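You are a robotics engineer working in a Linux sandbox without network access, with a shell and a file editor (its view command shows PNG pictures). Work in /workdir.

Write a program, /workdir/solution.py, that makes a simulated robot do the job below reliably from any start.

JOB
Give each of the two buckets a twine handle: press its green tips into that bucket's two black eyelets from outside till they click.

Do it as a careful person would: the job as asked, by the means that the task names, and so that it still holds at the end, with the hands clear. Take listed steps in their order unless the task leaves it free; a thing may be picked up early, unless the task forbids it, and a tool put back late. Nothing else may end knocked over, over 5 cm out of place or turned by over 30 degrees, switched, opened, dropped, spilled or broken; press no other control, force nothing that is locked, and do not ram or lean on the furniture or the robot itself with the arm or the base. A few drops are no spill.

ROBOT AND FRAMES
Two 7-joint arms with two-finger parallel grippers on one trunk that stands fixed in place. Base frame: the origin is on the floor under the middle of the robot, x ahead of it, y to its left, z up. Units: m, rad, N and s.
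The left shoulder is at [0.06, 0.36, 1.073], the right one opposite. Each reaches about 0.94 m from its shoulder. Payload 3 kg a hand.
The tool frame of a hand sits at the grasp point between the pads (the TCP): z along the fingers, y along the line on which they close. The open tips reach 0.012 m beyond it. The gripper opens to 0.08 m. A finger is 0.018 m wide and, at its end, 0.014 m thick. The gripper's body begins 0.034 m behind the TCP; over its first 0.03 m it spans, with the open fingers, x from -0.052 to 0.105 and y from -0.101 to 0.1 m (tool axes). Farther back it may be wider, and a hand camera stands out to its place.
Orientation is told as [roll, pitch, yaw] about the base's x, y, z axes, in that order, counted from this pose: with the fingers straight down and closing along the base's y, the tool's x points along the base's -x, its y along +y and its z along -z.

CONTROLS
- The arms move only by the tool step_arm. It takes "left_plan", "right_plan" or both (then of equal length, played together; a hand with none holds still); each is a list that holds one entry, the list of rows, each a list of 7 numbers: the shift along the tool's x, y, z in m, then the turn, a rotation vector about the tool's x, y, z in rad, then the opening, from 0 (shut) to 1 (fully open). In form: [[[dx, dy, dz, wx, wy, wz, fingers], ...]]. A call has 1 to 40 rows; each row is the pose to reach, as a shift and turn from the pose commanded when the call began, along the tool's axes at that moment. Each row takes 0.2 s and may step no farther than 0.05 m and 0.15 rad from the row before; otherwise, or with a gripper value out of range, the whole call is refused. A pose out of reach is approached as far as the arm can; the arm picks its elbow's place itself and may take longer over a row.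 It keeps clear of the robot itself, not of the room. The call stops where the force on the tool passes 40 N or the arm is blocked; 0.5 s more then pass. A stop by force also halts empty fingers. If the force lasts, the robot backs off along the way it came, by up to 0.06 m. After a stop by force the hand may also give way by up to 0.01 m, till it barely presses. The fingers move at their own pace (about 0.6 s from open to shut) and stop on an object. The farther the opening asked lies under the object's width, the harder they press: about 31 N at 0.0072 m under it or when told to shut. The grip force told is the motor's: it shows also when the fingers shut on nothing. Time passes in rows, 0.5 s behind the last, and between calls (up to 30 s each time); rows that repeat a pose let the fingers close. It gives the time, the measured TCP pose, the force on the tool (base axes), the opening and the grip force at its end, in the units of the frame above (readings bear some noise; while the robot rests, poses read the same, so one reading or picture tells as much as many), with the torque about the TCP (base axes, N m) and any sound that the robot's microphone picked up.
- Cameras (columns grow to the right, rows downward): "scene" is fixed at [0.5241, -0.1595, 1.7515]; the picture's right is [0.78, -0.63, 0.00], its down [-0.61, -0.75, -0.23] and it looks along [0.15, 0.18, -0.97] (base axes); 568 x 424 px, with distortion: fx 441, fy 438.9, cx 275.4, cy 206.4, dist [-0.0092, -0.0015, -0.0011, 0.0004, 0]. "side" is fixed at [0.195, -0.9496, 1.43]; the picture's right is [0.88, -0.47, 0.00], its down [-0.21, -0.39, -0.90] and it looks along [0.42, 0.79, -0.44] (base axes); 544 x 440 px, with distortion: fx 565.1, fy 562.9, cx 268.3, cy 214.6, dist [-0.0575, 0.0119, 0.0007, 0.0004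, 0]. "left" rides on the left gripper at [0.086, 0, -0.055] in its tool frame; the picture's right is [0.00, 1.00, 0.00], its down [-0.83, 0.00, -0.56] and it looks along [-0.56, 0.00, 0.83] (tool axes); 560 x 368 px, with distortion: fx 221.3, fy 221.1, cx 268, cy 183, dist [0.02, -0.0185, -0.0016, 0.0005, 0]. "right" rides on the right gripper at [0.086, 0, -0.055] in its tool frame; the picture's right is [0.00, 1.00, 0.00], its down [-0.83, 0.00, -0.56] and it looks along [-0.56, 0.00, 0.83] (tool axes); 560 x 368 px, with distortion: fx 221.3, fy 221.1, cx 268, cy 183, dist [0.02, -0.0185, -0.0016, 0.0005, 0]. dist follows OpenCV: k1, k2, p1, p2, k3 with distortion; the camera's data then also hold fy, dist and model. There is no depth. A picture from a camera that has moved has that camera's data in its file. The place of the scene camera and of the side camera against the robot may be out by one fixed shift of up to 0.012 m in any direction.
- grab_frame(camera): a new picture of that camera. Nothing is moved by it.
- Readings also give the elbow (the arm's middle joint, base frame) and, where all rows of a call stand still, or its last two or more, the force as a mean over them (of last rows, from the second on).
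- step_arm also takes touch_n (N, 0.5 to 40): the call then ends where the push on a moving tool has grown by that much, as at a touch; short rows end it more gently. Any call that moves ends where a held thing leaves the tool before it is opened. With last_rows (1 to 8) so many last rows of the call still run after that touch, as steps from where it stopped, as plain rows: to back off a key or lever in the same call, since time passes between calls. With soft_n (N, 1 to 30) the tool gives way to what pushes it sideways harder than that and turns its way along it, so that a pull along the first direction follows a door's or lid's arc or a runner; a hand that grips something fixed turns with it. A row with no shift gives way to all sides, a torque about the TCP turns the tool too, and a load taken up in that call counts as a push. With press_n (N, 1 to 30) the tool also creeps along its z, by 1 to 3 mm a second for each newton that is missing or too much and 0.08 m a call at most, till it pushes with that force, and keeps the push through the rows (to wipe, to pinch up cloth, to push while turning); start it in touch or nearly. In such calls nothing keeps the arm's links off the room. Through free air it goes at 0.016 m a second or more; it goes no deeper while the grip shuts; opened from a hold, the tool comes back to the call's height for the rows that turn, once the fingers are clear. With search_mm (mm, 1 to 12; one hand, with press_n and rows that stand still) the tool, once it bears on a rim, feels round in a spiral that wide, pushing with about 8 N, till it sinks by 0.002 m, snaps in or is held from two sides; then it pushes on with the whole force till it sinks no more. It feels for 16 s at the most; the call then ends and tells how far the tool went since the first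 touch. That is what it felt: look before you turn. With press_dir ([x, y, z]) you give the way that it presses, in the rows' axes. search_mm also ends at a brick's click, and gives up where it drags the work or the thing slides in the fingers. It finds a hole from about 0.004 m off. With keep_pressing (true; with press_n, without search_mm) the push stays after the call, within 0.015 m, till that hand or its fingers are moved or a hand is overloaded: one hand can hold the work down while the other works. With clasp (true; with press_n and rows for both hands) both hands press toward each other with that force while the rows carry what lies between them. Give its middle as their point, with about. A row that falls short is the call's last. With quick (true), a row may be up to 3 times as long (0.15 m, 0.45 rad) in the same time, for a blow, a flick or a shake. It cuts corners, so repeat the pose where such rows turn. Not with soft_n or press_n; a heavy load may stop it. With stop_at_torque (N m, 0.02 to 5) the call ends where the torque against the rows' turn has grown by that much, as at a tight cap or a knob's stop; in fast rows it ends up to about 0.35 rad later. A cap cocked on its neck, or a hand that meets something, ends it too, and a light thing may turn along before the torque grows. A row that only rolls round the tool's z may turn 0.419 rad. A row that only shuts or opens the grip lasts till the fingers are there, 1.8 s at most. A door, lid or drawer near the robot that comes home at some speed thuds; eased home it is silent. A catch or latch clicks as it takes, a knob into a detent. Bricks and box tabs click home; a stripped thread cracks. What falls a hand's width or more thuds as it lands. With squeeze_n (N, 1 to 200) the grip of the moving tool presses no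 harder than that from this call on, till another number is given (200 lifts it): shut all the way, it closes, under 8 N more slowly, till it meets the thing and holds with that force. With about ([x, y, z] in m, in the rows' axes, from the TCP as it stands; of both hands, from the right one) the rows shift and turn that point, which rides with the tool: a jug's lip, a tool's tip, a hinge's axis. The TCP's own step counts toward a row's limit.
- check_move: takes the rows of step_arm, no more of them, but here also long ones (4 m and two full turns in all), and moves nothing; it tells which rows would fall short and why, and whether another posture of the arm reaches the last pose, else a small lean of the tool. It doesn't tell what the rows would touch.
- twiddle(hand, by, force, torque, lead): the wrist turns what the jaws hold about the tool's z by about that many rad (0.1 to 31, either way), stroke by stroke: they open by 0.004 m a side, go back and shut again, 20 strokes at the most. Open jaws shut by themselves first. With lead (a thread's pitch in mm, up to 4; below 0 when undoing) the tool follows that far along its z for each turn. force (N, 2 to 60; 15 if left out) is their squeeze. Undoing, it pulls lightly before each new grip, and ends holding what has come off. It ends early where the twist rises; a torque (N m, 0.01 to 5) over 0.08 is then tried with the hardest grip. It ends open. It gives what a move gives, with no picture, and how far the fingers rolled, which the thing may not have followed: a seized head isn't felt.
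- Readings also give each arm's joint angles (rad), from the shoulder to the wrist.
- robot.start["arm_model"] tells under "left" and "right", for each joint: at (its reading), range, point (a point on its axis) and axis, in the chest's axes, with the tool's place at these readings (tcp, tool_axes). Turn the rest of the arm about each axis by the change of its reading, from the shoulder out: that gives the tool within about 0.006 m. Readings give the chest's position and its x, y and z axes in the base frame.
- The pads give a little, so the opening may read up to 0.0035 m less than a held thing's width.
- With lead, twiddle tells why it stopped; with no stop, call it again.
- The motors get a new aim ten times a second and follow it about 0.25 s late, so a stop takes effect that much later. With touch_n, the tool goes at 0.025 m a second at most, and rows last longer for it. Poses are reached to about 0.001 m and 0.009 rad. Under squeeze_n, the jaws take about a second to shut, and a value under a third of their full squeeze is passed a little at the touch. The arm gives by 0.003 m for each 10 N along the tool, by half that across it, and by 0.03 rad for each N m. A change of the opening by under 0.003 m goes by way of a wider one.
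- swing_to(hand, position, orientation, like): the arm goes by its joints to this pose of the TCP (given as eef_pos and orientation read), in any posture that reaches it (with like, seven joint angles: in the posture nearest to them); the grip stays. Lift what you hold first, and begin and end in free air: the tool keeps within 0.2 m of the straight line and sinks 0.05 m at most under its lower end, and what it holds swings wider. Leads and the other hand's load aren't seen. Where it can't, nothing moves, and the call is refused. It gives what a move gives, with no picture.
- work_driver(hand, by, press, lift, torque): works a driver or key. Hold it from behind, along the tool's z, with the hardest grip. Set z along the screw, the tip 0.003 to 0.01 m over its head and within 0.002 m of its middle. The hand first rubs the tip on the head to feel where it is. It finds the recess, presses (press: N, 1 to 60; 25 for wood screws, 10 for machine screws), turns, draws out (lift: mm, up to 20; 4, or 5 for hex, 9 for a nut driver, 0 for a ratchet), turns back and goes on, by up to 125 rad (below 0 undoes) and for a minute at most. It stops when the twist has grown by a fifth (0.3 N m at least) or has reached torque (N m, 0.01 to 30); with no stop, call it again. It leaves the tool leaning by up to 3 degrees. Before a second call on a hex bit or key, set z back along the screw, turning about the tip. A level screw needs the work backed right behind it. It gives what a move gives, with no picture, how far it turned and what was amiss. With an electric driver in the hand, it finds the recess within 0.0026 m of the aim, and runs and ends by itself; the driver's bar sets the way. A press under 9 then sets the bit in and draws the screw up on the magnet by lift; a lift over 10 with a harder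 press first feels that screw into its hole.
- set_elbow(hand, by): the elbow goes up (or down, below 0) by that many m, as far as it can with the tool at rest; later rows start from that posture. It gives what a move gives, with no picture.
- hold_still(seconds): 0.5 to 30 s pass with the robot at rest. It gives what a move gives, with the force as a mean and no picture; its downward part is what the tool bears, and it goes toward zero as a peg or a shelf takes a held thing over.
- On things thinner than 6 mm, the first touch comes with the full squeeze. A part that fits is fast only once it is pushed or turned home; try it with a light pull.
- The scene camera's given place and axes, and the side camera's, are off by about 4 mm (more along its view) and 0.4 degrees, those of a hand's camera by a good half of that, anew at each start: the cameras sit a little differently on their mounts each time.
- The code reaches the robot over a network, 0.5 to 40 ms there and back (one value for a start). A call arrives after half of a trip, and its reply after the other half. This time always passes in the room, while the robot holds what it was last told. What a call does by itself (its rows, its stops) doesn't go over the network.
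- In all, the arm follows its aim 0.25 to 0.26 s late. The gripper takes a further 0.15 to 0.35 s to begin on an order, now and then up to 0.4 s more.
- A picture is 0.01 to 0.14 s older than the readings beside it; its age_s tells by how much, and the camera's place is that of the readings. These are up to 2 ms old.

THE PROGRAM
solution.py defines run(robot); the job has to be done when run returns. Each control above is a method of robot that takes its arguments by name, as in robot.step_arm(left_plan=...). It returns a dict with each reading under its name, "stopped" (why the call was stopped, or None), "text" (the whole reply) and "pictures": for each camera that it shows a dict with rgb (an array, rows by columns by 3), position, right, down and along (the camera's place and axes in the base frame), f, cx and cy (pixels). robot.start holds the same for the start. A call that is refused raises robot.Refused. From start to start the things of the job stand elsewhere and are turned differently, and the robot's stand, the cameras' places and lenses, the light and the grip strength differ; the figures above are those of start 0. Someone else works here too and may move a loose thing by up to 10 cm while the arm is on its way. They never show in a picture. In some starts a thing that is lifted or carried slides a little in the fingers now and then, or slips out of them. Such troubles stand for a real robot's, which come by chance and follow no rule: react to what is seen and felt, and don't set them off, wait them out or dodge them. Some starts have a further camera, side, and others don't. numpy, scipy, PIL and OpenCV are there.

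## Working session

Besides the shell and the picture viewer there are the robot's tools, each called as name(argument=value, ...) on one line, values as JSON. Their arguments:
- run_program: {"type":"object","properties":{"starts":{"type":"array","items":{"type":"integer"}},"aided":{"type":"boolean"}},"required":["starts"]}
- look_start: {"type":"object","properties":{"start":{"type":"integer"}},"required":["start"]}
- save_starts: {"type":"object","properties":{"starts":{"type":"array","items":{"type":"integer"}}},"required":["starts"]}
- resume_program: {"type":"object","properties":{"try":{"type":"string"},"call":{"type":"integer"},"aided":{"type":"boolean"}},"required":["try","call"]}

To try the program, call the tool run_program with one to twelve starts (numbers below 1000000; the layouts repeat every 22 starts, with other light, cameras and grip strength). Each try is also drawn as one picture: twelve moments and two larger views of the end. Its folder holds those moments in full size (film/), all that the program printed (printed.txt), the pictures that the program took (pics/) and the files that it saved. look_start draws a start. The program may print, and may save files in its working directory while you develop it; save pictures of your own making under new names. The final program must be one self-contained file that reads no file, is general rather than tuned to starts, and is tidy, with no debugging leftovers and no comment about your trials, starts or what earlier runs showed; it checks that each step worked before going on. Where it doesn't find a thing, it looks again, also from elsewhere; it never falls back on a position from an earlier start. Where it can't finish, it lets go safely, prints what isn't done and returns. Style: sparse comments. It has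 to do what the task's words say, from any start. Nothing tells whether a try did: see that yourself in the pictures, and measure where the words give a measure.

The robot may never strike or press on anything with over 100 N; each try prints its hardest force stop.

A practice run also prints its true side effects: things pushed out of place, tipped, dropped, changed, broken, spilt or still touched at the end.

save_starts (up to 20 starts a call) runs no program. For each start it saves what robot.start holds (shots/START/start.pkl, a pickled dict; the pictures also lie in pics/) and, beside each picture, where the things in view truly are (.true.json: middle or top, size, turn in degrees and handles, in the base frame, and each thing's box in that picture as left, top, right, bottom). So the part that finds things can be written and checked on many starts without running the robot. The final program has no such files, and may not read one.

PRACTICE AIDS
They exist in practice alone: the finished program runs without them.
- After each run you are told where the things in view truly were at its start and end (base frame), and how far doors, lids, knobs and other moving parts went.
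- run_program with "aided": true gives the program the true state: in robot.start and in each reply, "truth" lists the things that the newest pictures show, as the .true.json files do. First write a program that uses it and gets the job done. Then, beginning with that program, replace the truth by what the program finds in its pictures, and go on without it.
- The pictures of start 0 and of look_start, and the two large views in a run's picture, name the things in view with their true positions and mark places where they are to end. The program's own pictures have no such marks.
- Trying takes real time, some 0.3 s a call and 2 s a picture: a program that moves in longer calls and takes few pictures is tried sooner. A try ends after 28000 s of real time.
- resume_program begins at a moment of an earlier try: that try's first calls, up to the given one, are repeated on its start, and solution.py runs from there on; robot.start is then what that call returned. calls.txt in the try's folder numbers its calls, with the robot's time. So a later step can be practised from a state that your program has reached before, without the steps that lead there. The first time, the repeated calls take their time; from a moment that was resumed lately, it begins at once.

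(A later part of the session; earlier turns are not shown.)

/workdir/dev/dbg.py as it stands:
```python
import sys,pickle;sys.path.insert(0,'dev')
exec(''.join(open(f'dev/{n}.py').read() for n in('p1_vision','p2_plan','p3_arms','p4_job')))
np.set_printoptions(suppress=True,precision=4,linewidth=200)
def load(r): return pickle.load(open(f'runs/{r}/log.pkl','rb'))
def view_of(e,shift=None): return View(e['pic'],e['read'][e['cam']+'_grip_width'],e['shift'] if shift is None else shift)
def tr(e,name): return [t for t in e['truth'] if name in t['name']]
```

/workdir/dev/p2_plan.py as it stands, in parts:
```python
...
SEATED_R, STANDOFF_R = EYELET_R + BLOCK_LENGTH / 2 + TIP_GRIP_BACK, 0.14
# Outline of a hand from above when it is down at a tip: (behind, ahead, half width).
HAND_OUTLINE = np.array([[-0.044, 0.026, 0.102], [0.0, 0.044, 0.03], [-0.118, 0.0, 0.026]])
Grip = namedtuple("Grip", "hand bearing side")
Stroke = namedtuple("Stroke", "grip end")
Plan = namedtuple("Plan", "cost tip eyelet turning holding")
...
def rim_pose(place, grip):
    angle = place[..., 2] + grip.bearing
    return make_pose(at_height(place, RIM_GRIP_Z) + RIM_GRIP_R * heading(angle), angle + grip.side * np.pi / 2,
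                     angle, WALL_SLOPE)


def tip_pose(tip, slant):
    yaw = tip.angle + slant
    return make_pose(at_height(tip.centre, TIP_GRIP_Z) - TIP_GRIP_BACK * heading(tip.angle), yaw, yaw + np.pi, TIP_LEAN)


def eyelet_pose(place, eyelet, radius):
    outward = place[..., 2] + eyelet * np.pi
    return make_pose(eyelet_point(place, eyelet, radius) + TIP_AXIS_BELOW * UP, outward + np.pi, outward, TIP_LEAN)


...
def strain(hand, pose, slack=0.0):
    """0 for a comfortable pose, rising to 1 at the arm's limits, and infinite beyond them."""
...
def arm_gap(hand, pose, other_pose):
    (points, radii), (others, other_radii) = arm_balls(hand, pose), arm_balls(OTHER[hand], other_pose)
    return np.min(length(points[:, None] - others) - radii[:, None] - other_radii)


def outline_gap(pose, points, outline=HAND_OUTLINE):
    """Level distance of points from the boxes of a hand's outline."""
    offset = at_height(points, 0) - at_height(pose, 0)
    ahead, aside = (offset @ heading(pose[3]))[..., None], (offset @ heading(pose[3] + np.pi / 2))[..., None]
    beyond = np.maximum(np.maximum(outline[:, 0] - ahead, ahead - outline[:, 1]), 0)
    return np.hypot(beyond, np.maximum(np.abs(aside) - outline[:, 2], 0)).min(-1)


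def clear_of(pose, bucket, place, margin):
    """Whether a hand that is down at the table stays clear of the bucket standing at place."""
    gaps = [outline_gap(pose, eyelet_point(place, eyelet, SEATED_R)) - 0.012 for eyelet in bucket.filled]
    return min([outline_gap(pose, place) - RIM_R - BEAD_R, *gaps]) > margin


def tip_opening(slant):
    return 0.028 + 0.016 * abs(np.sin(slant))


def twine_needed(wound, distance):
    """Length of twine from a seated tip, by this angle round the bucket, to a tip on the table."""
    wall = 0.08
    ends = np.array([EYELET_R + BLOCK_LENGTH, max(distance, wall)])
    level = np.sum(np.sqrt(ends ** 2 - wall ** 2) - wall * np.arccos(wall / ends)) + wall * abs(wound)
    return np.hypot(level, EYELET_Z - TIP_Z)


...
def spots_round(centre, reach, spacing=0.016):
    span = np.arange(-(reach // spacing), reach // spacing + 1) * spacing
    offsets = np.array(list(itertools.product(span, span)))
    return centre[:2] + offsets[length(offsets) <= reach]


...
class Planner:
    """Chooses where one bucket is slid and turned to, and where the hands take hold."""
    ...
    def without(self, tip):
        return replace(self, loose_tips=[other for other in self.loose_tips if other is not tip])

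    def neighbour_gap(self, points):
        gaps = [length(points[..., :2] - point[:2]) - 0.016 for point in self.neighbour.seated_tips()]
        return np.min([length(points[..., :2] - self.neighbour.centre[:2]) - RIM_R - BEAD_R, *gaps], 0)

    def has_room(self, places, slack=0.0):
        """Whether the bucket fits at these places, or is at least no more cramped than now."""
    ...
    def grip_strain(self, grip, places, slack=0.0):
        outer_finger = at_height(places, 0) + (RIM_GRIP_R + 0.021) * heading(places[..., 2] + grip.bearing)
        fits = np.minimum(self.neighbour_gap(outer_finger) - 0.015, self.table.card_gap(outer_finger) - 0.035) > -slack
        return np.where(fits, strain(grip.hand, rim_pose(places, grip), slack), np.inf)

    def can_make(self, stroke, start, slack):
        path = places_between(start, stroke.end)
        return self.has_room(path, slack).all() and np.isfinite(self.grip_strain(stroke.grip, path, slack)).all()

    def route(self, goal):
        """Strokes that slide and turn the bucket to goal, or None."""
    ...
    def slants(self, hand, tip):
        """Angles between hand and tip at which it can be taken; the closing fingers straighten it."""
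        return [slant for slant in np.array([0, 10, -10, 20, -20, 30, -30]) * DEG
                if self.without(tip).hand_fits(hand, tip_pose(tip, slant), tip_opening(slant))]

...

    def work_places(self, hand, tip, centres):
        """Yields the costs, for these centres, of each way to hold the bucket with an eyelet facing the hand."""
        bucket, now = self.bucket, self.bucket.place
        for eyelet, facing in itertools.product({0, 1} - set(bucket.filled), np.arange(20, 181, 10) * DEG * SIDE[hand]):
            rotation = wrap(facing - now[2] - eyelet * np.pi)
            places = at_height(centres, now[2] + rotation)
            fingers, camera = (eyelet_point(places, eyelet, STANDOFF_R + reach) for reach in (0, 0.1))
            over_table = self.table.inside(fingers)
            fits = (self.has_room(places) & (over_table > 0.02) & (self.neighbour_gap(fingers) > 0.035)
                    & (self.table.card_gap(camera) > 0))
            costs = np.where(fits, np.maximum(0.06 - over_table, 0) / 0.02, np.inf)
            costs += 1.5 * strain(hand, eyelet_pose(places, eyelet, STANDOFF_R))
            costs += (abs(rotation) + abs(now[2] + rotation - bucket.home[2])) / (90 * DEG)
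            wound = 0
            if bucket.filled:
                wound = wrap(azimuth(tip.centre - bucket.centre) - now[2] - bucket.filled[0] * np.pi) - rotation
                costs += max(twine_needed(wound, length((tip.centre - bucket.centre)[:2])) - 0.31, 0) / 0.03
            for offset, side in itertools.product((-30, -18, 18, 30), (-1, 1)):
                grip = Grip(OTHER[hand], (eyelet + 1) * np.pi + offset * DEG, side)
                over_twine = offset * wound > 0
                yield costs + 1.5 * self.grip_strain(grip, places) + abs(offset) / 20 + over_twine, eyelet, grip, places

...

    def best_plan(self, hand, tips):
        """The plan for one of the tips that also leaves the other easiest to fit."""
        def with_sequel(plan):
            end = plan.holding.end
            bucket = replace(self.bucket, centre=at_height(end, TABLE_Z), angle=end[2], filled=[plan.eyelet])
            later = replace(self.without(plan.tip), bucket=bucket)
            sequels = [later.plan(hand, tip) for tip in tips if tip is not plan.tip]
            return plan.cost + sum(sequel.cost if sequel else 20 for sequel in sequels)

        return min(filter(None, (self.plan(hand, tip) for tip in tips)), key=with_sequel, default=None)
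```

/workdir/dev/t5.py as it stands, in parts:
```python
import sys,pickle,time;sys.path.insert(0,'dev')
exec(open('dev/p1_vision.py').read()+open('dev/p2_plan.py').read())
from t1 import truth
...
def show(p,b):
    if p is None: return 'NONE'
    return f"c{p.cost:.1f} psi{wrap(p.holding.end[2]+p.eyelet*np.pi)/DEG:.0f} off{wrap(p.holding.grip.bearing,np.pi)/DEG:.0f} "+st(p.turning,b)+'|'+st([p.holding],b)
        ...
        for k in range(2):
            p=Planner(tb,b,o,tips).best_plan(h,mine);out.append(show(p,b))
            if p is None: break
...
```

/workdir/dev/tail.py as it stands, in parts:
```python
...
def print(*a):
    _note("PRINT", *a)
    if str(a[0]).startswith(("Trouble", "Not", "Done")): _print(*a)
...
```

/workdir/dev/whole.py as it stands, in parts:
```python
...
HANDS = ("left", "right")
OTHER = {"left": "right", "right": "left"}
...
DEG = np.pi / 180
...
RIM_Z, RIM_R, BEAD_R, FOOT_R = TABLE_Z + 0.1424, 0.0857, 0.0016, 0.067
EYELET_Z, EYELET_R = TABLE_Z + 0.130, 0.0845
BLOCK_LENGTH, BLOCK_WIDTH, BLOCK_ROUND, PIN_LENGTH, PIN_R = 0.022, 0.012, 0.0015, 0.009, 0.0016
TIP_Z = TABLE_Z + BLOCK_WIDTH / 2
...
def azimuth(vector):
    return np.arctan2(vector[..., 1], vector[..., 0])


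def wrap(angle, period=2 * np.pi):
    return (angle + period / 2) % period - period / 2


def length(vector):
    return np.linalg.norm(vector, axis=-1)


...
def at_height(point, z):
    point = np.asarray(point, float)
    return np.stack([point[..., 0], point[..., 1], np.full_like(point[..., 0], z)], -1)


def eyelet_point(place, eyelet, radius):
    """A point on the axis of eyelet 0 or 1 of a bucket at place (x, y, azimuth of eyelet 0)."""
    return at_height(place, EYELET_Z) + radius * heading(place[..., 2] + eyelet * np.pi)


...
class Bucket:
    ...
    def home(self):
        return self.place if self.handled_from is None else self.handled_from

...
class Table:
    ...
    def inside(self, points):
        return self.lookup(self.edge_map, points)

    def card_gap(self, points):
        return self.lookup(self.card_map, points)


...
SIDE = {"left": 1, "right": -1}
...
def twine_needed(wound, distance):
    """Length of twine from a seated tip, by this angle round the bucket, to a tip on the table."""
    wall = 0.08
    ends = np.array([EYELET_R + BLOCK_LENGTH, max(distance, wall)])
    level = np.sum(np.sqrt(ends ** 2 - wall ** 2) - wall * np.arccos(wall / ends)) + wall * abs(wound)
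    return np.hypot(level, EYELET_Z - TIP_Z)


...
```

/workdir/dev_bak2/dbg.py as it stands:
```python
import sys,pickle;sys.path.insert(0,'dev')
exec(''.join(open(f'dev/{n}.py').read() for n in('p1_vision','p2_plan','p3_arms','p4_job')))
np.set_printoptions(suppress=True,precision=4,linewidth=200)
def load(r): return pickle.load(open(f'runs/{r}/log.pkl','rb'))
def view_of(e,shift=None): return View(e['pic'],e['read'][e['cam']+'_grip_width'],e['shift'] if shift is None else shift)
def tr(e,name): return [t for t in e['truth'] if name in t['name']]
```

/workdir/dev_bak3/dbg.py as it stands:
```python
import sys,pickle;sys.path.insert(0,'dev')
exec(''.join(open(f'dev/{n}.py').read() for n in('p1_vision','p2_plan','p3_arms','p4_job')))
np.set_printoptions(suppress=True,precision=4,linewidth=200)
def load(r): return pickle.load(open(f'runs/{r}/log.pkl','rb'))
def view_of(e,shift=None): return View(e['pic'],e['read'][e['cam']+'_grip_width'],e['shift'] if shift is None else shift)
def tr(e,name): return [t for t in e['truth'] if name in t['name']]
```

```bash
cd /workdir && cat > dev/jump2.py <<'E'
"""belief jumps of things between consecutive pictures (unaided runs)"""
import sys,glob,pickle,numpy as np
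for run in sys.argv[1:]:
  for d in sorted(glob.glob(f'runs/{run}_start*'),key=lambda d:int(d.split('start')[1])):
    L=pickle.load(open(d+'/log.pkl','rb'));out=[]
    for i,(a,b) in enumerate(zip(L,L[1:])):
        for h in a['tips']:
            if len(a['tips'][h])==len(b['tips'][h]):
                for ta,tb in zip(a['tips'][h],b['tips'][h]):
                    j=np.linalg.norm(ta[0]-tb[0])
                    if j>0.015: out.append(f"{i}:{h[0]}tip{len(a['tips'][h])} {j*1000:.0f}mm@{a['name'].split('/')[-1]}")
        for h in a['buckets']:
            j=np.linalg.norm((a['buckets'][h][0]-b['buckets'][h][0])[:2])
            if j>0.012 and 'grip_bucket' not in a['name']: out.append(f"{i}:{h[0]}B {j*1000:.0f}mm@{a['name'].split('/')[-1]}")
    print(d[5:],*out)
E
python3 dev/jump2.py 018; python3 dev/t5.py > /tmp/plans_before.txt; cat /tmp/plans_before.txt | cut -c1-200
```

```text
018_start200
018_start201
018_start202
018_start203
018_start204
018_start205 9:ltip2 78mm@grip_bucket 11:ltip2 27mm@put_down
018_start206
018_start207 9:ltip2 153mm@grip_bucket 11:ltip2 21mm@put_down
0 l c3.4 psi90 off-18 l(-16,0,-62)|r(-16,0,-62) ; c7.8 psi60 off-18 l(16,-16,88)|r(0,-16,88) home l(0,24,0) 0.7s
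0 r c2.2 psi-110 off18 l(0,0,58)|l(0,0,58) ; c4.7 psi-50 off-18 r(-48,48,-62)|l(-48,48,-62) home r(0,0,-0) 0.7s
1 l c2.2 psi130 off-18 r(0,-16,-37)|r(0,-16,-37) ; c4.4 psi50 off18 l(-64,-32,63)|r(-64,-32,63) home l(0,24,0) 0.6s
1 r c2.5 psi-60 off18 r(0,0,-71)|l(0,0,-71) ; c6.9 psi-50 off-18 r(-32,48,-241)|l(-32,48,-241) home r(0,0,-360) 0.8s
2 l c1.9 psi120 off-18 r(0,0,-47)|r(0,0,-47) ; c5.0 psi50 off18 r(-48,16,63)|r(-48,16,63) home l(0,24,0) 0.6s
2 r c2.5 psi-60 off18 r(0,0,-69)|l(0,0,-69) ; c7.1 psi-110 off18 r(-64,32,61)|l(-64,32,61) home r(0,0,0) 0.7s
3 l c2.0 psi120 off-18 r(0,0,-48)|r(0,0,-48) ; c5.1 psi50 off18 l(-80,-48,62)|r(-80,-48,62) home l(0,24,0) 0.6s
3 r c2.6 psi-60 off18 r(0,0,-72)|l(0,0,-72) ; c5.3 psi-130 off30 r(0,32,38)|l(0,32,38) home r(0,0,0) 0.7s
4 l c2.1 psi110 off-18 l(0,0,-55)|r(0,0,-55) ; c5.9 psi30 off18 l(-96,-48,45)|r(-96,-48,45) home l(0,24,0) 0.7s
4 r c2.6 psi-60 off18 r(0,0,-70)|l(0,0,-70) ; c4.4 psi-130 off30 r(-16,16,40)|l(-16,16,40) home r(0,0,-0) 0.8s
5 l c2.5 psi100 off-18 l(0,0,-68)|r(0,0,-68) ; c5.5 psi60 off-18 l(16,-16,72)|r(0,-16,72) home l(0,24,0) 0.7s
5 r c2.2 psi-110 off18 l(0,0,59)|l(0,0,59) ; c3.9 psi-70 off-18 r(16,16,-81)|l(16,16,-81) home r(0,0,0) 0.7s
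6 l c2.5 psi100 off-18 l(0,0,-68)|r(0,0,-68) ; c4.8 psi30 off18 l(-80,-32,42)|r(-80,-32,42) home l(0,24,0) 0.7s
6 r c2.5 psi-120 off18 l(-16,16,49)|l(-16,16,49) ; c4.0 psi-50 off-18 r(-48,48,-61)|l(-48,48,-61) home r(0,0,-0) 0.7s
7 l c2.5 psi100 off-18 l(0,0,-67)|r(0,0,-67) ; c5.1 psi20 off18 l(-96,-32,33)|r(-96,-32,33) home l(0,24,0) 0.6s
7 r c4.4 psi-90 off18 l(32,32,78)|l(32,32,78) ; c7.4 psi-90 off18 r(56,32,-12)r(80,32,-102)|l(48,32,-102) home r(0,0,0) 1.0s
8 l c2.2 psi110 off-18 r(0,0,-58)|r(0,0,-58) ; c4.0 psi50 off18 r(-32,16,62)|r(-32,16,62) home l(0,24,0) 0.6s
8 r c3.2 psi-110 off18 l(-16,16,55)|l(-16,16,55) ; c4.4 psi-40 off-18 r(-64,48,-55)|l(-64,48,-55) home r(0,0,0) 0.8s
9 l c3.4 psi100 off-18 r(32,-16,-46)|r(32,-16,-46) ; c6.8 psi90 off-18 r(40,-8,39)l(48,0,124)|r(16,16,124) home l(8,24,0) 0.8s
9 r c3.3 psi-100 off18 r(-16,32,67)|l(-16,32,67) ; c4.2 psi-20 off-18 r(-80,16,-33)|l(-80,16,-33) home r(0,0,0) 0.7s
10 l c2.7 psi130 off-18 r(16,-16,-37)|r(16,-16,-37) ; c5.4 psi40 off18 l(-96,-48,53)|r(-96,-48,53) home l(0,24,0) 0.7s
10 r c2.7 psi-60 off18 r(0,0,-73)|l(0,0,-73) ; c4.3 psi-110 off18 r(-48,16,57)|l(-48,16,57) home r(0,0,0) 0.7s
11 l c1.7 psi110 off-18 r(0,0,-38)|r(0,0,-38) ; c6.5 psi50 off18 l(-96,-48,82)|r(-96,-48,82) home r(0,24,0) 0.7s
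11 r c2.5 psi-60 off18 r(0,0,-71)|l(0,0,-71) ; c6.5 psi-50 off-18 r(0,16,-241)|l(-16,16,-241) home r(0,0,-360) 0.8s
12 l c2.8 psi130 off-18 r(0,-16,-37)|r(0,-16,-37) ; c6.3 psi30 off18 l(-96,-48,43)|r(-96,-48,43) home l(0,24,0) 0.6s
12 r c3.9 psi-100 off18 l(0,0,61)|l(0,0,61) ; c5.9 psi-50 off-18 r(-32,48,-69)|l(-32,48,-69) home r(0,0,0) 0.8s
13 l c2.5 psi120 off-18 l(-16,-16,-47)|r(-16,-16,-47) ; c4.4 psi30 off18 l(-80,-64,43)|r(-80,-64,43) home l(0,24,0) 0.6s
13 r c3.1 psi-130 off18 l(-32,48,19)|l(-32,48,19) ; c4.6 psi-30 off-18 r(-112,64,-61)|l(-112,64,-61) home r(0,0,0) 0.7s
14 l c4.9 psi20 off18 l(-96,-48,30)|r(-96,-48,30) ; c5.8 psi110 off-18 l(-64,-16,-60)|r(-64,-16,-60) home l(0,24,-0) 0.6s
14 r c3.0 psi-120 off18 l(0,0,50)|l(0,0,50) ; c4.4 psi-70 off-18 r(0,16,-80)|l(0,16,-80) home r(0,0,0) 0.7s
15 l c2.8 psi80 off-18 r(0,0,-74)|r(0,0,-74) ; c7.4 psi70 off18 r(16,0,11)l(32,0,96)|r(-32,32,96) home l(0,24,0) 0.7s
15 r c3.8 psi-80 off18 r(-16,16,65)|l(-16,16,65) ; c5.0 psi-50 off-18 r(-48,32,-85)|l(-48,32,-85) home r(0,0,0) 0.7s
16 l c2.2 psi110 off-18 r(0,0,-58)|r(0,0,-58) ; c4.2 psi60 off18 l(-16,0,72)|r(-16,0,72) home l(0,24,0) 0.7s
16 r c2.7 psi-80 off18 r(0,0,81)|l(0,0,81) ; c4.7 psi-60 off-18 r(0,16,-79)|l(-16,16,-79) home r(0,0,0) 0.7s
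17 l c2.8 psi110 off-18 l(0,0,-53)|r(0,0,-53) ; c3.9 psi30 off18 l(-48,0,47)|r(-48,0,47) home l(0,24,0) 0.6s
17 r c2.2 psi-110 off18 l(0,0,49)|l(0,0,49) ; c4.3 psi-60 off-18 r(-16,0,-81)|l(-16,0,-81) home r(0,0,0) 0.8s
18 l c4.7 psi60 off-18 l(0,-16,73)|r(0,-16,73) ; c9.0 psi20 off18 l(-96,-64,213)|r(-96,-64,213) home l(0,24,360) 0.6s
18 r c2.1 psi-110 off18 l(0,0,55)|l(0,0,55) ; c5.2 psi-60 off-18 r(-64,48,-75)|l(-64,48,-75) home r(0,0,0) 0.8s
19 l c2.2 psi130 off-18 r(0,-16,-38)|r(0,-16,-38) ; c4.9 psi40 off18 l(-96,-32,52)|r(-96,-32,52) home l(0,24,0) 0.6s
19 r c2.6 psi-60 off18 r(0,0,-73)|l(0,0,-73) ; c6.5 psi-140 off30 r(-16,32,27)|l(-16,32,27) home r(0,0,-0) 0.7s
20 l c2.7 psi80 off-18 l(0,0,-61)|r(0,0,-61) ; c5.4 psi60 off18 l(-32,0,99)|r(-48,0,99) home l(8,24,0) 0.6s
20 r c2.2 psi-120 off18 l(0,0,49)|l(0,0,49) ; c3.9 psi-50 off-18 r(-16,0,-61)|l(-16,0,-61) home r(0,0,-0) 0.7s
21 l c3.3 psi140 off-18 r(0,-16,-27)|r(0,-16,-27) ; c5.2 psi40 off18 l(-96,-32,53)|r(-96,-32,53) home l(0,24,0) 0.6s
21 r c2.7 psi-60 off18 r(0,0,-74)|l(0,0,-74) ; c4.3 psi-110 off18 r(-48,16,56)|l(-48,16,56) home r(0,0,-0) 0.7s
```

```bash
cd /workdir && cat > dev/t12.py <<'E'
"""how far the second tip is dragged/turned by the turning strokes, against the twine length needed"""
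import glob
exec(open('dev/dbg.py').read())
rows=[]
for d in sorted(glob.glob('runs/01[2368]_start*')+glob.glob('runs/017_start*')):
    try: L=pickle.load(open(d+'/log.pkl','rb'))
    except Exception: continue
    for h in HANDS:
        e=None;ref=None
        for i,(a,b) in enumerate(zip(L,L[1:])):
            if h not in b['buckets'] or len(b['buckets'][h][1])!=1 or len(b['tips'][h])!=1: continue
            pl,f=b['buckets'][h];t=b['tips'][h][0];out=SIDE[h]*np.pi/2
            if e is None: e=round((out+wrap(pl[2]+f[0]*np.pi-out)-pl[2])/np.pi)
            w=out+wrap(azimuth(t[0]-at_height(pl,0))-out)-pl[2]-e*np.pi
            n=twine_needed(w,length(t[0][:2]-pl[:2]))
            if a['name'].endswith('survey'): ref=(t,n,pl);done=False
            elif a['name'].endswith('take_tip') and ref and not done:
                done=True
                w0=out+wrap(azimuth(ref[0][0]-at_height(pl,0))-out)-pl[2]-e*np.pi
                n0=twine_needed(w0,length(ref[0][0][:2]-pl[:2]))
                rows.append((n0,ref[1],w0/DEG,length(t[0]-ref[0][0])*1000,wrap(t[1]-ref[0][1])/DEG,d[5:]+h[0]))
rows.sort()
for r in rows:
    if r[0]>0.30 or r[3]>6 or abs(r[4])>10: print('need %.3f (before %.3f) wound %.0f moved %.0fmm turned %.0f %s'%r)
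print(len(rows),'cases; need percentiles',np.percentile([r[0] for r in rows],[10,50,90]))
E
python3 dev/t12.py
```

```text
need 0.301 (before 0.159) wound -152 moved 1mm turned 4 016_start17l
need 0.303 (before 0.142) wound -128 moved 1mm turned -0 018_start202l
need 0.304 (before 0.224) wound -112 moved 1mm turned 1 018_start207l
need 0.304 (before 0.232) wound -109 moved 4mm turned -1 013_start9l
need 0.307 (before 0.236) wound 118 moved 1mm turned 1 016_start11r
need 0.311 (before 0.221) wound -114 moved 1mm turned 1 017_start9l
need 0.311 (before 0.157) wound -136 moved 1mm turned 1 013_start10r
need 0.312 (before 0.165) wound 125 moved 1mm turned 0 012_start5r
need 0.312 (before 0.171) wound -132 moved 1mm turned 2 018_start205l
need 0.313 (before 0.145) wound -135 moved 2mm turned -4 012_start3l
need 0.314 (before 0.149) wound -136 moved 2mm turned -1 017_start16l
need 0.315 (before 0.168) wound 126 moved 1mm turned 2 018_start203r
need 0.315 (before 0.147) wound -135 moved 1mm turned 1 018_start201l
need 0.315 (before 0.216) wound 121 moved 1mm turned 1 016_start16r
need 0.316 (before 0.316) wound 123 moved 2mm turned 0 017_start5r
need 0.316 (before 0.165) wound 126 moved 3mm turned 6 017_start5r
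need 0.317 (before 0.147) wound -142 moved 2mm turned 1 016_start11l
need 0.317 (before 0.179) wound -133 moved 3mm turned -3 017_start0l
need 0.318 (before 0.226) wound -126 moved 1mm turned -1 016_start20l
need 0.318 (before 0.147) wound -137 moved 1mm turned 1 012_start4l
need 0.319 (before 0.160) wound -145 moved 2mm turned 3 013_start12l
need 0.320 (before 0.219) wound 113 moved 5mm turned 1 018_start207r
need 0.322 (before 0.182) wound 120 moved 0mm turned 0 017_start16r
need 0.322 (before 0.160) wound 143 moved 1mm turned 3 013_start14r
need 0.324 (before 0.152) wound 143 moved 3mm turned 0 018_start202r
need 0.324 (before 0.148) wound -138 moved 2mm turned 1 013_start10l
need 0.324 (before 0.152) wound 145 moved 2mm turned -0 012_start4r
need 0.325 (before 0.325) wound -171 moved 2mm turned 3 017_start0l
need 0.325 (before 0.146) wound -140 moved 1mm turned 1 018_start204l
need 0.327 (before 0.145) wound -142 moved 1mm turned 3 012_start6l
need 0.328 (before 0.167) wound -176 moved 4mm turned 6 016_start16l
need 0.329 (before 0.150) wound 143 moved 3mm turned 1 013_start12r
need 0.330 (before 0.158) wound -137 moved 0mm turned -2 016_start21r
need 0.332 (before 0.178) wound -151 moved 1mm turned -1 018_start200r
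need 0.332 (before 0.179) wound 161 moved 3mm turned -8 018_start204r
need 0.333 (before 0.181) wound 162 moved 3mm turned -8 012_start6r
need 0.333 (before 0.177) wound -148 moved 2mm turned 3 012_start3r
need 0.334 (before 0.319) wound -180 moved 2mm turned 7 017_start5l
need 0.335 (before 0.171) wound -168 moved 9mm turned 25 016_start8l
need 0.335 (before 0.335) wound 171 moved 1mm turned -3 017_start0r
need 0.336 (before 0.171) wound -169 moved 7mm turned 21 018_start206l
need 0.338 (before 0.172) wound 169 moved 9mm turned -24 016_start20r
need 0.339 (before 0.175) wound 161 moved 4mm turned -10 016_start17r
need 0.339 (before 0.193) wound -152 moved 1mm turned 3 017_start9r
need 0.340 (before 0.192) wound -153 moved 1mm turned -1 013_start9r
need 0.340 (before 0.182) wound 155 moved 5mm turned -11 017_start0r
need 0.341 (before 0.148) wound -147 moved 7mm turned 15 012_start7l
need 0.341 (before 0.177) wound 152 moved 12mm turned -26 016_start8r
need 0.342 (before 0.297) wound 159 moved 3mm turned -5 013_start14l
need 0.343 (before 0.186) wound -183 moved 10mm turned 25 012_start2l
need 0.343 (before 0.173) wound -157 moved 9mm turned 38 016_start21l
need 0.345 (before 0.174) wound -163 moved 4mm turned 20 016_start19l
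need 0.345 (before 0.170) wound 157 moved 10mm turned -29 013_start13r
need 0.345 (before 0.168) wound 157 moved 12mm turned -32 016_start13r
need 0.345 (before 0.153) wound 158 moved 2mm turned 2 016_start15r
need 0.346 (before 0.141) wound 156 moved 10mm turned -28 016_start18r
need 0.348 (before 0.168) wound 158 moved 13mm turned -38 018_start206r
need 0.348 (before 0.185) wound -181 moved 10mm turned 40 018_start200l
need 0.349 (before 0.178) wound -157 moved 1mm turned 3 018_start201r
need 0.349 (before 0.349) wound -197 moved 0mm turned 0 017_start16l
need 0.349 (before 0.349) wound -197 moved 0mm turned 0 017_start16l
need 0.350 (before 0.350) wound -197 moved 0mm turned 0 017_start16l
need 0.355 (before 0.319) wound -171 moved 14mm turned -16 017_start9r
need 0.361 (before 0.349) wound -189 moved 7mm turned -15 017_start16l
need 0.363 (before 0.206) wound -172 moved 2mm turned 7 016_start19r
need 0.365 (before 0.341) wound -201 moved 19mm turned -35 017_start16l
need 0.392 (before 0.343) wound -175 moved 16mm turned -18 017_start9r
need 0.488 (before 0.240) wound -264 moved 86mm turned -68 017_start9r
80 cases; need percentiles [0.2811 0.3252 0.3493]
```

```bash
cd /workdir && python3 - <<'E'
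import re
p=open('dev/p2_plan.py').read()
def rep(a,b):
    global p
    assert p.count(a)==1,(a,p.count(a))
    p=p.replace(a,b)
rep('''def tip_opening(slant):
    return 0.028 + 0.016 * abs(np.sin(slant))


def twine_needed(wound, distance):
    """Length of twine from a seated tip, by this angle round the bucket, to a tip on the table."""
    wall = 0.08
    ends = np.array([EYELET_R + BLOCK_LENGTH, max(distance, wall)])
    level = np.sum(np.sqrt(ends ** 2 - wall ** 2) - wall * np.arccos(wall / ends)) + wall * abs(wound)
    return np.hypot(level, EYELET_Z - TIP_Z)
''','''def tip_opening(slant):
    return 0.028 + 0.03 * np.sin(slant) ** 2
''')
rep('''self.neighbour_gap(outer_finger) - 0.015,''','''self.neighbour_gap(outer_finger) - 0.023,''')
rep('''    def can_make(self, stroke, start, slack):''','''    def twine_needed(self, hand, tip, places):
        """Length of twine from the seated tip, round the bucket at these places, to this one on the table."""
        if not self.bucket.filled:
            return np.zeros(places.shape[:-1])
        wall, outward, offset = 0.08, SIDE[hand] * np.pi / 2, tip.centre[:2] - places[..., :2]
        wound = outward + wrap(azimuth(offset) - outward) - places[..., 2] - self.bucket.filled[0] * np.pi
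        leads = [np.sqrt(end ** 2 - wall ** 2) - wall * np.arccos(wall / end)
                 for end in (EYELET_R + BLOCK_LENGTH, np.maximum(length(offset), wall))]
        return np.hypot(sum(leads) + wall * np.abs(wound), EYELET_Z - TIP_Z)

    def twine_cost(self, hand, tip, places):
        """A twine that is drawn out turns its loose tip, and then drags it."""
        needed = self.twine_needed(hand, tip, places)
        return np.where(needed < TWINE_TAUT, (np.maximum(needed - TWINE_SLACK, 0) / 0.028) ** 2, np.inf)

    def can_make(self, stroke, start, slack):''')
rep('''# Outline of a hand''','''TWINE_SLACK, TWINE_TAUT = 0.295, 0.355
# Outline of a hand''')
a=p.index('    def work_places(');b=p.index('    def best_plan(')
p=p[:a]+'''    def work_places(self, hand, centres):
        """Yields each way to hold the bucket with an eyelet facing the hand, and its costs at these centres."""
        bucket, now = self.bucket, self.bucket.place
        nearest = round((SIDE[hand] * 100 * DEG - now[2]) / np.pi)
        eyelets = [bucket.filled[0] + way for way in (-1, 1)] if bucket.filled else range(nearest - 1, nearest + 2)
        for eyelet, facing in itertools.product(eyelets, np.arange(20, 181, 10) * DEG * SIDE[hand]):
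            angle = facing - eyelet * np.pi
            if abs(angle - now[2]) > 200 * DEG:
                continue
            places = at_height(centres, angle)
            fingers, camera = (eyelet_point(places, eyelet, STANDOFF_R + reach) for reach in (0, 0.1))
            over_table = self.table.inside(fingers)
            fits = (self.has_room(places) & (over_table > 0.02) & (self.neighbour_gap(fingers) > 0.035)
                    & (self.table.card_gap(camera) > 0))
            costs = np.where(fits, np.maximum(0.06 - over_table, 0) / 0.02, np.inf)
            costs += 1.5 * strain(hand, eyelet_pose(places, eyelet, STANDOFF_R))
            costs += (abs(angle - now[2]) + abs(angle - bucket.home[2])) / (90 * DEG)
            twine_side = eyelet - bucket.filled[0] if bucket.filled else 0
            for offset, side in itertools.product((-30, -18, 18, 30), (-1, 1)):
                grip = Grip(OTHER[hand], (eyelet + 1) * np.pi + offset * DEG, side)
                awkward = abs(offset) / 20 + (offset * twine_side > 0)
                for lag in {0, 30 * DEG * twine_side}:
                    yield costs + 1.5 * self.grip_strain(grip, places) + awkward + abs(lag), eyelet, grip, angle, lag

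    def plan(self, hand, tip):
        """The cheapest way to get this tip into an eyelet, or None.

        The bucket is turned and set aside, the tip is taken, and the other hand brings the bucket to it.
        To keep the twine slack, the last part of the turn may be left to that hand.
        """
        now, later = self.bucket.place, self.without(tip)
        centres = spots_round(now, 0.13)
        poses = {slant: tip_pose(tip, slant) for slant in self.slants(hand, tip)}
        if not poses:
            return None
        aside_costs = np.min([np.where(outline_gap(pose, centres) > RIM_R + BEAD_R + 0.008,
                                       abs(slant) / (15 * DEG) + strain(hand, pose), np.inf)
                              for slant, pose in poses.items()], 0)
        aside_costs[~replace(self, bucket=replace(self.bucket, filled=[])).has_room(at_height(centres, 0))] = np.inf
        slides = aside_costs + length(centres - now[:2]) / 0.04 + length(centres[:, None] - centres) / 0.035
        options = []
        for costs, eyelet, grip, angle, lag in later.work_places(hand, centres):
            usable, asides = np.flatnonzero(np.isfinite(costs)), at_height(centres, angle + lag)
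            totals = costs[usable, None] + slides[usable] + self.twine_cost(hand, tip, asides)
            totals[:, later.grip_strain(grip, asides) > 1] = np.inf
            options += [(total, eyelet, asides[best], Stroke(grip, np.append(centre, angle)))
                        for total, best, centre in zip(totals.min(1), totals.argmin(1), centres[usable]) if total < np.inf]
        for cost, eyelet, aside, holding in sorted(options, key=lambda option: option[0])[:1500]:
            pressing = eyelet_pose(holding.end, eyelet, SEATED_R)
            if (any(clear_of(pose, self.bucket, aside, 0.008) for pose in poses.values())
                    and later.can_make(holding, aside, 0.001)
                    and all(arm_gap(hand, pressing, rim_pose(np.append(holding.end[:2], angle), holding.grip)) > 0.03
                            for angle in {aside[2], holding.end[2]})
                    and (turning := self.route(aside)) is not None):
                return Plan(cost, tip, eyelet, turning, holding)
        return None

'''+p[b:]
open('dev/p2_plan.py','w').write(p)
t=open('dev/t5.py').read()
t=t.replace("p=Planner(tb,b,o,tips).best_plan(h,mine);out.append(show(p,b))","P=Planner(tb,b,o,tips);p=P.best_plan(h,mine);out.append(show(p,b)+(f' tw{P.twine_needed(h,p.tip,p.turning[-1].end if p.turning else b.place):.3f}' if k and p else ''))")
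open('dev/t5.py','w').write(t)
E
python3 dev/t5.py > /tmp/plans_after.txt; cut -c1-200 /tmp/plans_after.txt
```

```text
0 l c3.5 psi80 off-18 l(16,0,-72)|r(16,0,-72) ; c7.4 psi60 off-18 l(16,-8,8)l(16,-16,88)|r(0,-16,88) tw0.297 home l(0,24,0) 1.2s
0 r c2.2 psi-110 off18 l(0,0,58)|l(0,0,58) ; c5.2 psi-40 off-18 l(-64,32,-22)|l(-64,32,-52) tw0.298 home r(0,0,-0) 1.3s
1 l c2.5 psi120 off-18 r(16,0,-47)|r(16,0,-47) ; c5.2 psi30 off18 l(-96,16,43)|r(-96,16,43) tw0.289 home l(0,24,0) 1.1s
1 r c2.5 psi-60 off18 r(0,0,-71)|l(0,0,-71) ; c7.2 psi-40 off-18 r(-48,48,-231)|l(-48,48,-231) tw0.307 home r(0,0,-360) 1.3s
2 l c2.0 psi130 off-18 r(0,0,-37)|r(0,0,-37) ; c4.8 psi60 off18 r(-16,16,43)|r(-16,16,73) tw0.295 home l(0,24,0) 1.5s
2 r c4.2 psi-20 off-18 r(-96,48,-29)|l(-96,48,-29) ; c4.9 psi-110 off18 r(-64,16,31)|l(-64,16,61) tw0.313 home r(0,0,-0) 1.5s
3 l c2.0 psi120 off-18 r(0,0,-48)|r(0,0,-48) ; c5.5 psi40 off18 l(-80,-48,52)|r(-80,-48,52) tw0.306 home l(0,24,-0) 1.5s
3 r c2.6 psi-60 off18 r(0,0,-72)|l(0,0,-72) ; c5.3 psi-110 off18 r(-64,32,28)|l(-64,32,58) tw0.297 home r(0,0,0) 1.6s
4 l c2.4 psi130 off-18 l(-16,0,-35)|r(-16,0,-35) ; c5.5 psi30 off18 l(-96,-48,45)|r(-96,-48,45) tw0.305 home l(0,24,0) 1.4s
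4 r c2.8 psi-110 off18 r(-16,16,60)|l(-16,16,60) ; c4.0 psi-50 off-18 r(-32,0,-30)|l(-32,0,-60) tw0.292 home r(0,0,-0) 1.7s
5 l c3.3 psi70 off-18 l(16,-16,82)|r(16,-16,82) ; c6.7 psi50 off18 l(-32,-16,242)|r(-32,-16,242) tw0.303 home l(0,24,360) 1.2s
5 r c2.2 psi-110 off18 l(0,0,59)|l(0,0,59) ; c4.4 psi-70 off-18 r(16,16,-81)|l(16,16,-81) tw0.315 home r(0,0,0) 1.6s
6 l c4.1 psi30 off-18 l(-80,-32,42)|r(-80,-32,42) ; c4.1 psi110 off-18 l(-64,0,-28)|r(-64,0,-58) tw0.300 home l(0,24,0) 1.4s
6 r c2.5 psi-120 off18 l(-16,16,49)|l(-16,16,49) ; c4.6 psi-40 off-18 l(-64,32,-21)|l(-64,32,-51) tw0.300 home l(0,0,-0) 1.6s
7 l c4.4 psi20 off18 l(-96,-32,33)|r(-96,-32,33) ; c4.2 psi110 off-18 l(-64,0,-27)|r(-64,0,-57) tw0.296 home l(0,24,0) 1.3s
7 r c6.1 psi-90 off18 r(80,16,78)|l(48,16,78) ; c5.6 psi-70 off-18 r(48,16,-2)r(48,16,-82)|l(0,16,-82) tw0.271 home r(0,0,-0) 1.5s
8 l c2.3 psi120 off-18 l(0,0,-48)|r(0,0,-48) ; c4.1 psi60 off18 l(-16,0,42)|r(-16,0,72) tw0.296 home l(0,24,0) 1.3s
8 r c3.2 psi-110 off18 l(-16,16,55)|l(-16,16,55) ; c5.1 psi-40 off-18 l(-64,48,-25)|l(-64,48,-55) tw0.304 home r(0,0,0) 1.4s
9 l c3.7 psi110 off-18 r(32,-16,-36)|r(32,-16,-36) ; c6.6 psi70 off18 l(40,-16,34)l(48,-16,104)|r(-32,16,104) tw0.288 home l(8,24,0) 1.2s
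9 r c3.3 psi-100 off18 r(-16,32,67)|l(-16,32,67) ; c4.2 psi-50 off-18 r(-16,16,-33)|l(-16,16,-63) tw0.298 home r(0,0,-0) 1.4s
10 l c3.1 psi110 off18 r(-32,-16,-57)|r(-32,-16,-57) ; c5.0 psi40 off18 r(-96,-48,23)|r(-96,-48,53) tw0.290 home l(0,24,-0) 1.3s
10 r c2.7 psi-60 off18 r(0,0,-73)|l(0,0,-73) ; c4.5 psi-110 off18 r(-48,0,57)|l(-48,0,57) tw0.296 home r(0,0,-0) 1.4s
11 l c1.7 psi110 off-18 r(0,0,-38)|r(0,0,-38) ; c7.0 psi50 off18 l(-96,-48,52)|r(-96,-48,82) tw0.286 home l(0,24,0) 1.2s
11 r c2.5 psi-60 off18 r(0,0,-71)|l(0,0,-71) ; c6.5 psi-50 off-18 r(0,16,-241)|l(-16,16,-241) tw0.282 home r(0,0,-360) 1.4s
12 l c3.1 psi60 off-18 l(-16,-16,73)|r(-16,-16,73) ; c7.6 psi100 off-18 l(-96,-16,-67)|r(-96,-16,-67) tw0.304 home l(0,24,0) 1.2s
12 r c3.9 psi-100 off18 l(0,0,61)|l(0,0,61) ; c6.6 psi-30 off-18 l(-64,32,-19)|l(-64,32,-49) tw0.289 home l(0,0,-0) 1.6s
13 l c2.8 psi100 off-18 l(0,-16,-67)|r(0,-16,-67) ; c4.9 psi30 off18 l(-80,-64,43)|r(-80,-64,43) tw0.295 home l(0,24,0) 1.3s
13 r c3.2 psi-120 off18 l(-48,32,29)|l(-48,32,29) ; c5.1 psi-30 off-18 l(-112,64,-31)|l(-112,64,-61) tw0.304 home r(0,0,-0) 1.5s
14 l c4.9 psi20 off18 l(-96,-48,30)|r(-96,-48,30) ; c4.8 psi100 off-18 l(-96,-16,-40)|r(-80,-16,-70) tw0.310 home l(0,24,0) 1.2s
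14 r c3.0 psi-120 off18 l(0,0,50)|l(0,0,50) ; c4.9 psi-70 off-18 l(0,16,-50)|l(0,16,-80) tw0.288 home r(0,0,-0) 1.7s
15 l c4.5 psi90 off-18 l(48,16,-64)|r(16,16,-64) ; c5.2 psi70 off18 r(16,16,16)l(16,16,96)|r(-32,32,96) tw0.284 home l(0,24,0) 1.3s
15 r c3.8 psi-80 off18 r(-16,16,65)|l(-16,16,65) ; c5.6 psi-50 off-18 r(-48,32,-55)|l(-48,32,-85) tw0.299 home r(0,0,-0) 1.5s
16 l c2.9 psi110 off-18 r(-16,0,-58)|r(-16,0,-58) ; c3.9 psi60 off18 l(-16,0,42)|r(-16,0,72) tw0.307 home l(0,24,0) 1.4s
16 r c2.7 psi-80 off18 r(0,0,81)|l(0,0,81) ; c4.7 psi-60 off-18 r(0,16,-79)|l(-16,16,-79) tw0.283 home r(0,0,-0) 1.4s
17 l c2.9 psi110 off-18 l(-32,0,-53)|r(-32,0,-53) ; c3.1 psi30 off18 l(-48,0,47)|r(-48,0,47) tw0.287 home l(0,24,0) 1.2s
17 r c2.2 psi-110 off18 l(0,0,49)|l(0,0,49) ; c4.3 psi-60 off-18 l(-16,0,-51)|l(-16,0,-81) tw0.295 home r(0,0,0) 1.5s
18 l c4.7 psi60 off-18 l(0,-16,73)|r(0,-16,73) ; c9.0 psi20 off18 l(-96,-64,213)|r(-96,-64,213) tw0.298 home l(0,24,360) 1.1s
18 r c3.2 psi-140 off18 l(-16,48,25)|l(-16,48,25) ; c4.6 psi-60 off-18 l(-32,16,-45)|l(-32,16,-75) tw0.305 home r(0,0,0) 1.4s
19 l c2.5 psi140 off-18 r(0,-16,-28)|r(0,-16,-28) ; c5.4 psi40 off18 l(-96,-32,22)|r(-96,-32,52) tw0.303 home l(0,24,-0) 1.2s
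19 r c2.6 psi-60 off18 r(0,0,-73)|l(0,0,-73) ; c6.6 psi-50 off-18 r(-16,32,-243)|l(-16,32,-243) tw0.295 home r(0,0,-360) 1.2s
20 l c2.7 psi80 off-18 l(0,0,-61)|r(0,0,-61) ; c5.4 psi60 off18 l(-16,16,99)|r(-48,16,99) tw0.302 home l(8,24,0) 1.0s
20 r c2.2 psi-120 off18 l(0,0,49)|l(0,0,49) ; c4.1 psi-60 off-18 l(-16,0,-41)|l(-16,0,-71) tw0.302 home r(0,0,0) 1.4s
21 l c3.3 psi140 off-18 r(0,-16,-27)|r(0,-16,-27) ; c5.8 psi40 off18 l(-96,-32,23)|r(-96,-32,53) tw0.305 home l(0,24,-0) 1.0s
21 r c2.7 psi-60 off18 r(0,0,-74)|l(0,0,-74) ; c4.6 psi-110 off18 r(-32,0,56)|l(-48,16,56) tw0.303 home r(0,0,0) 1.2s
```

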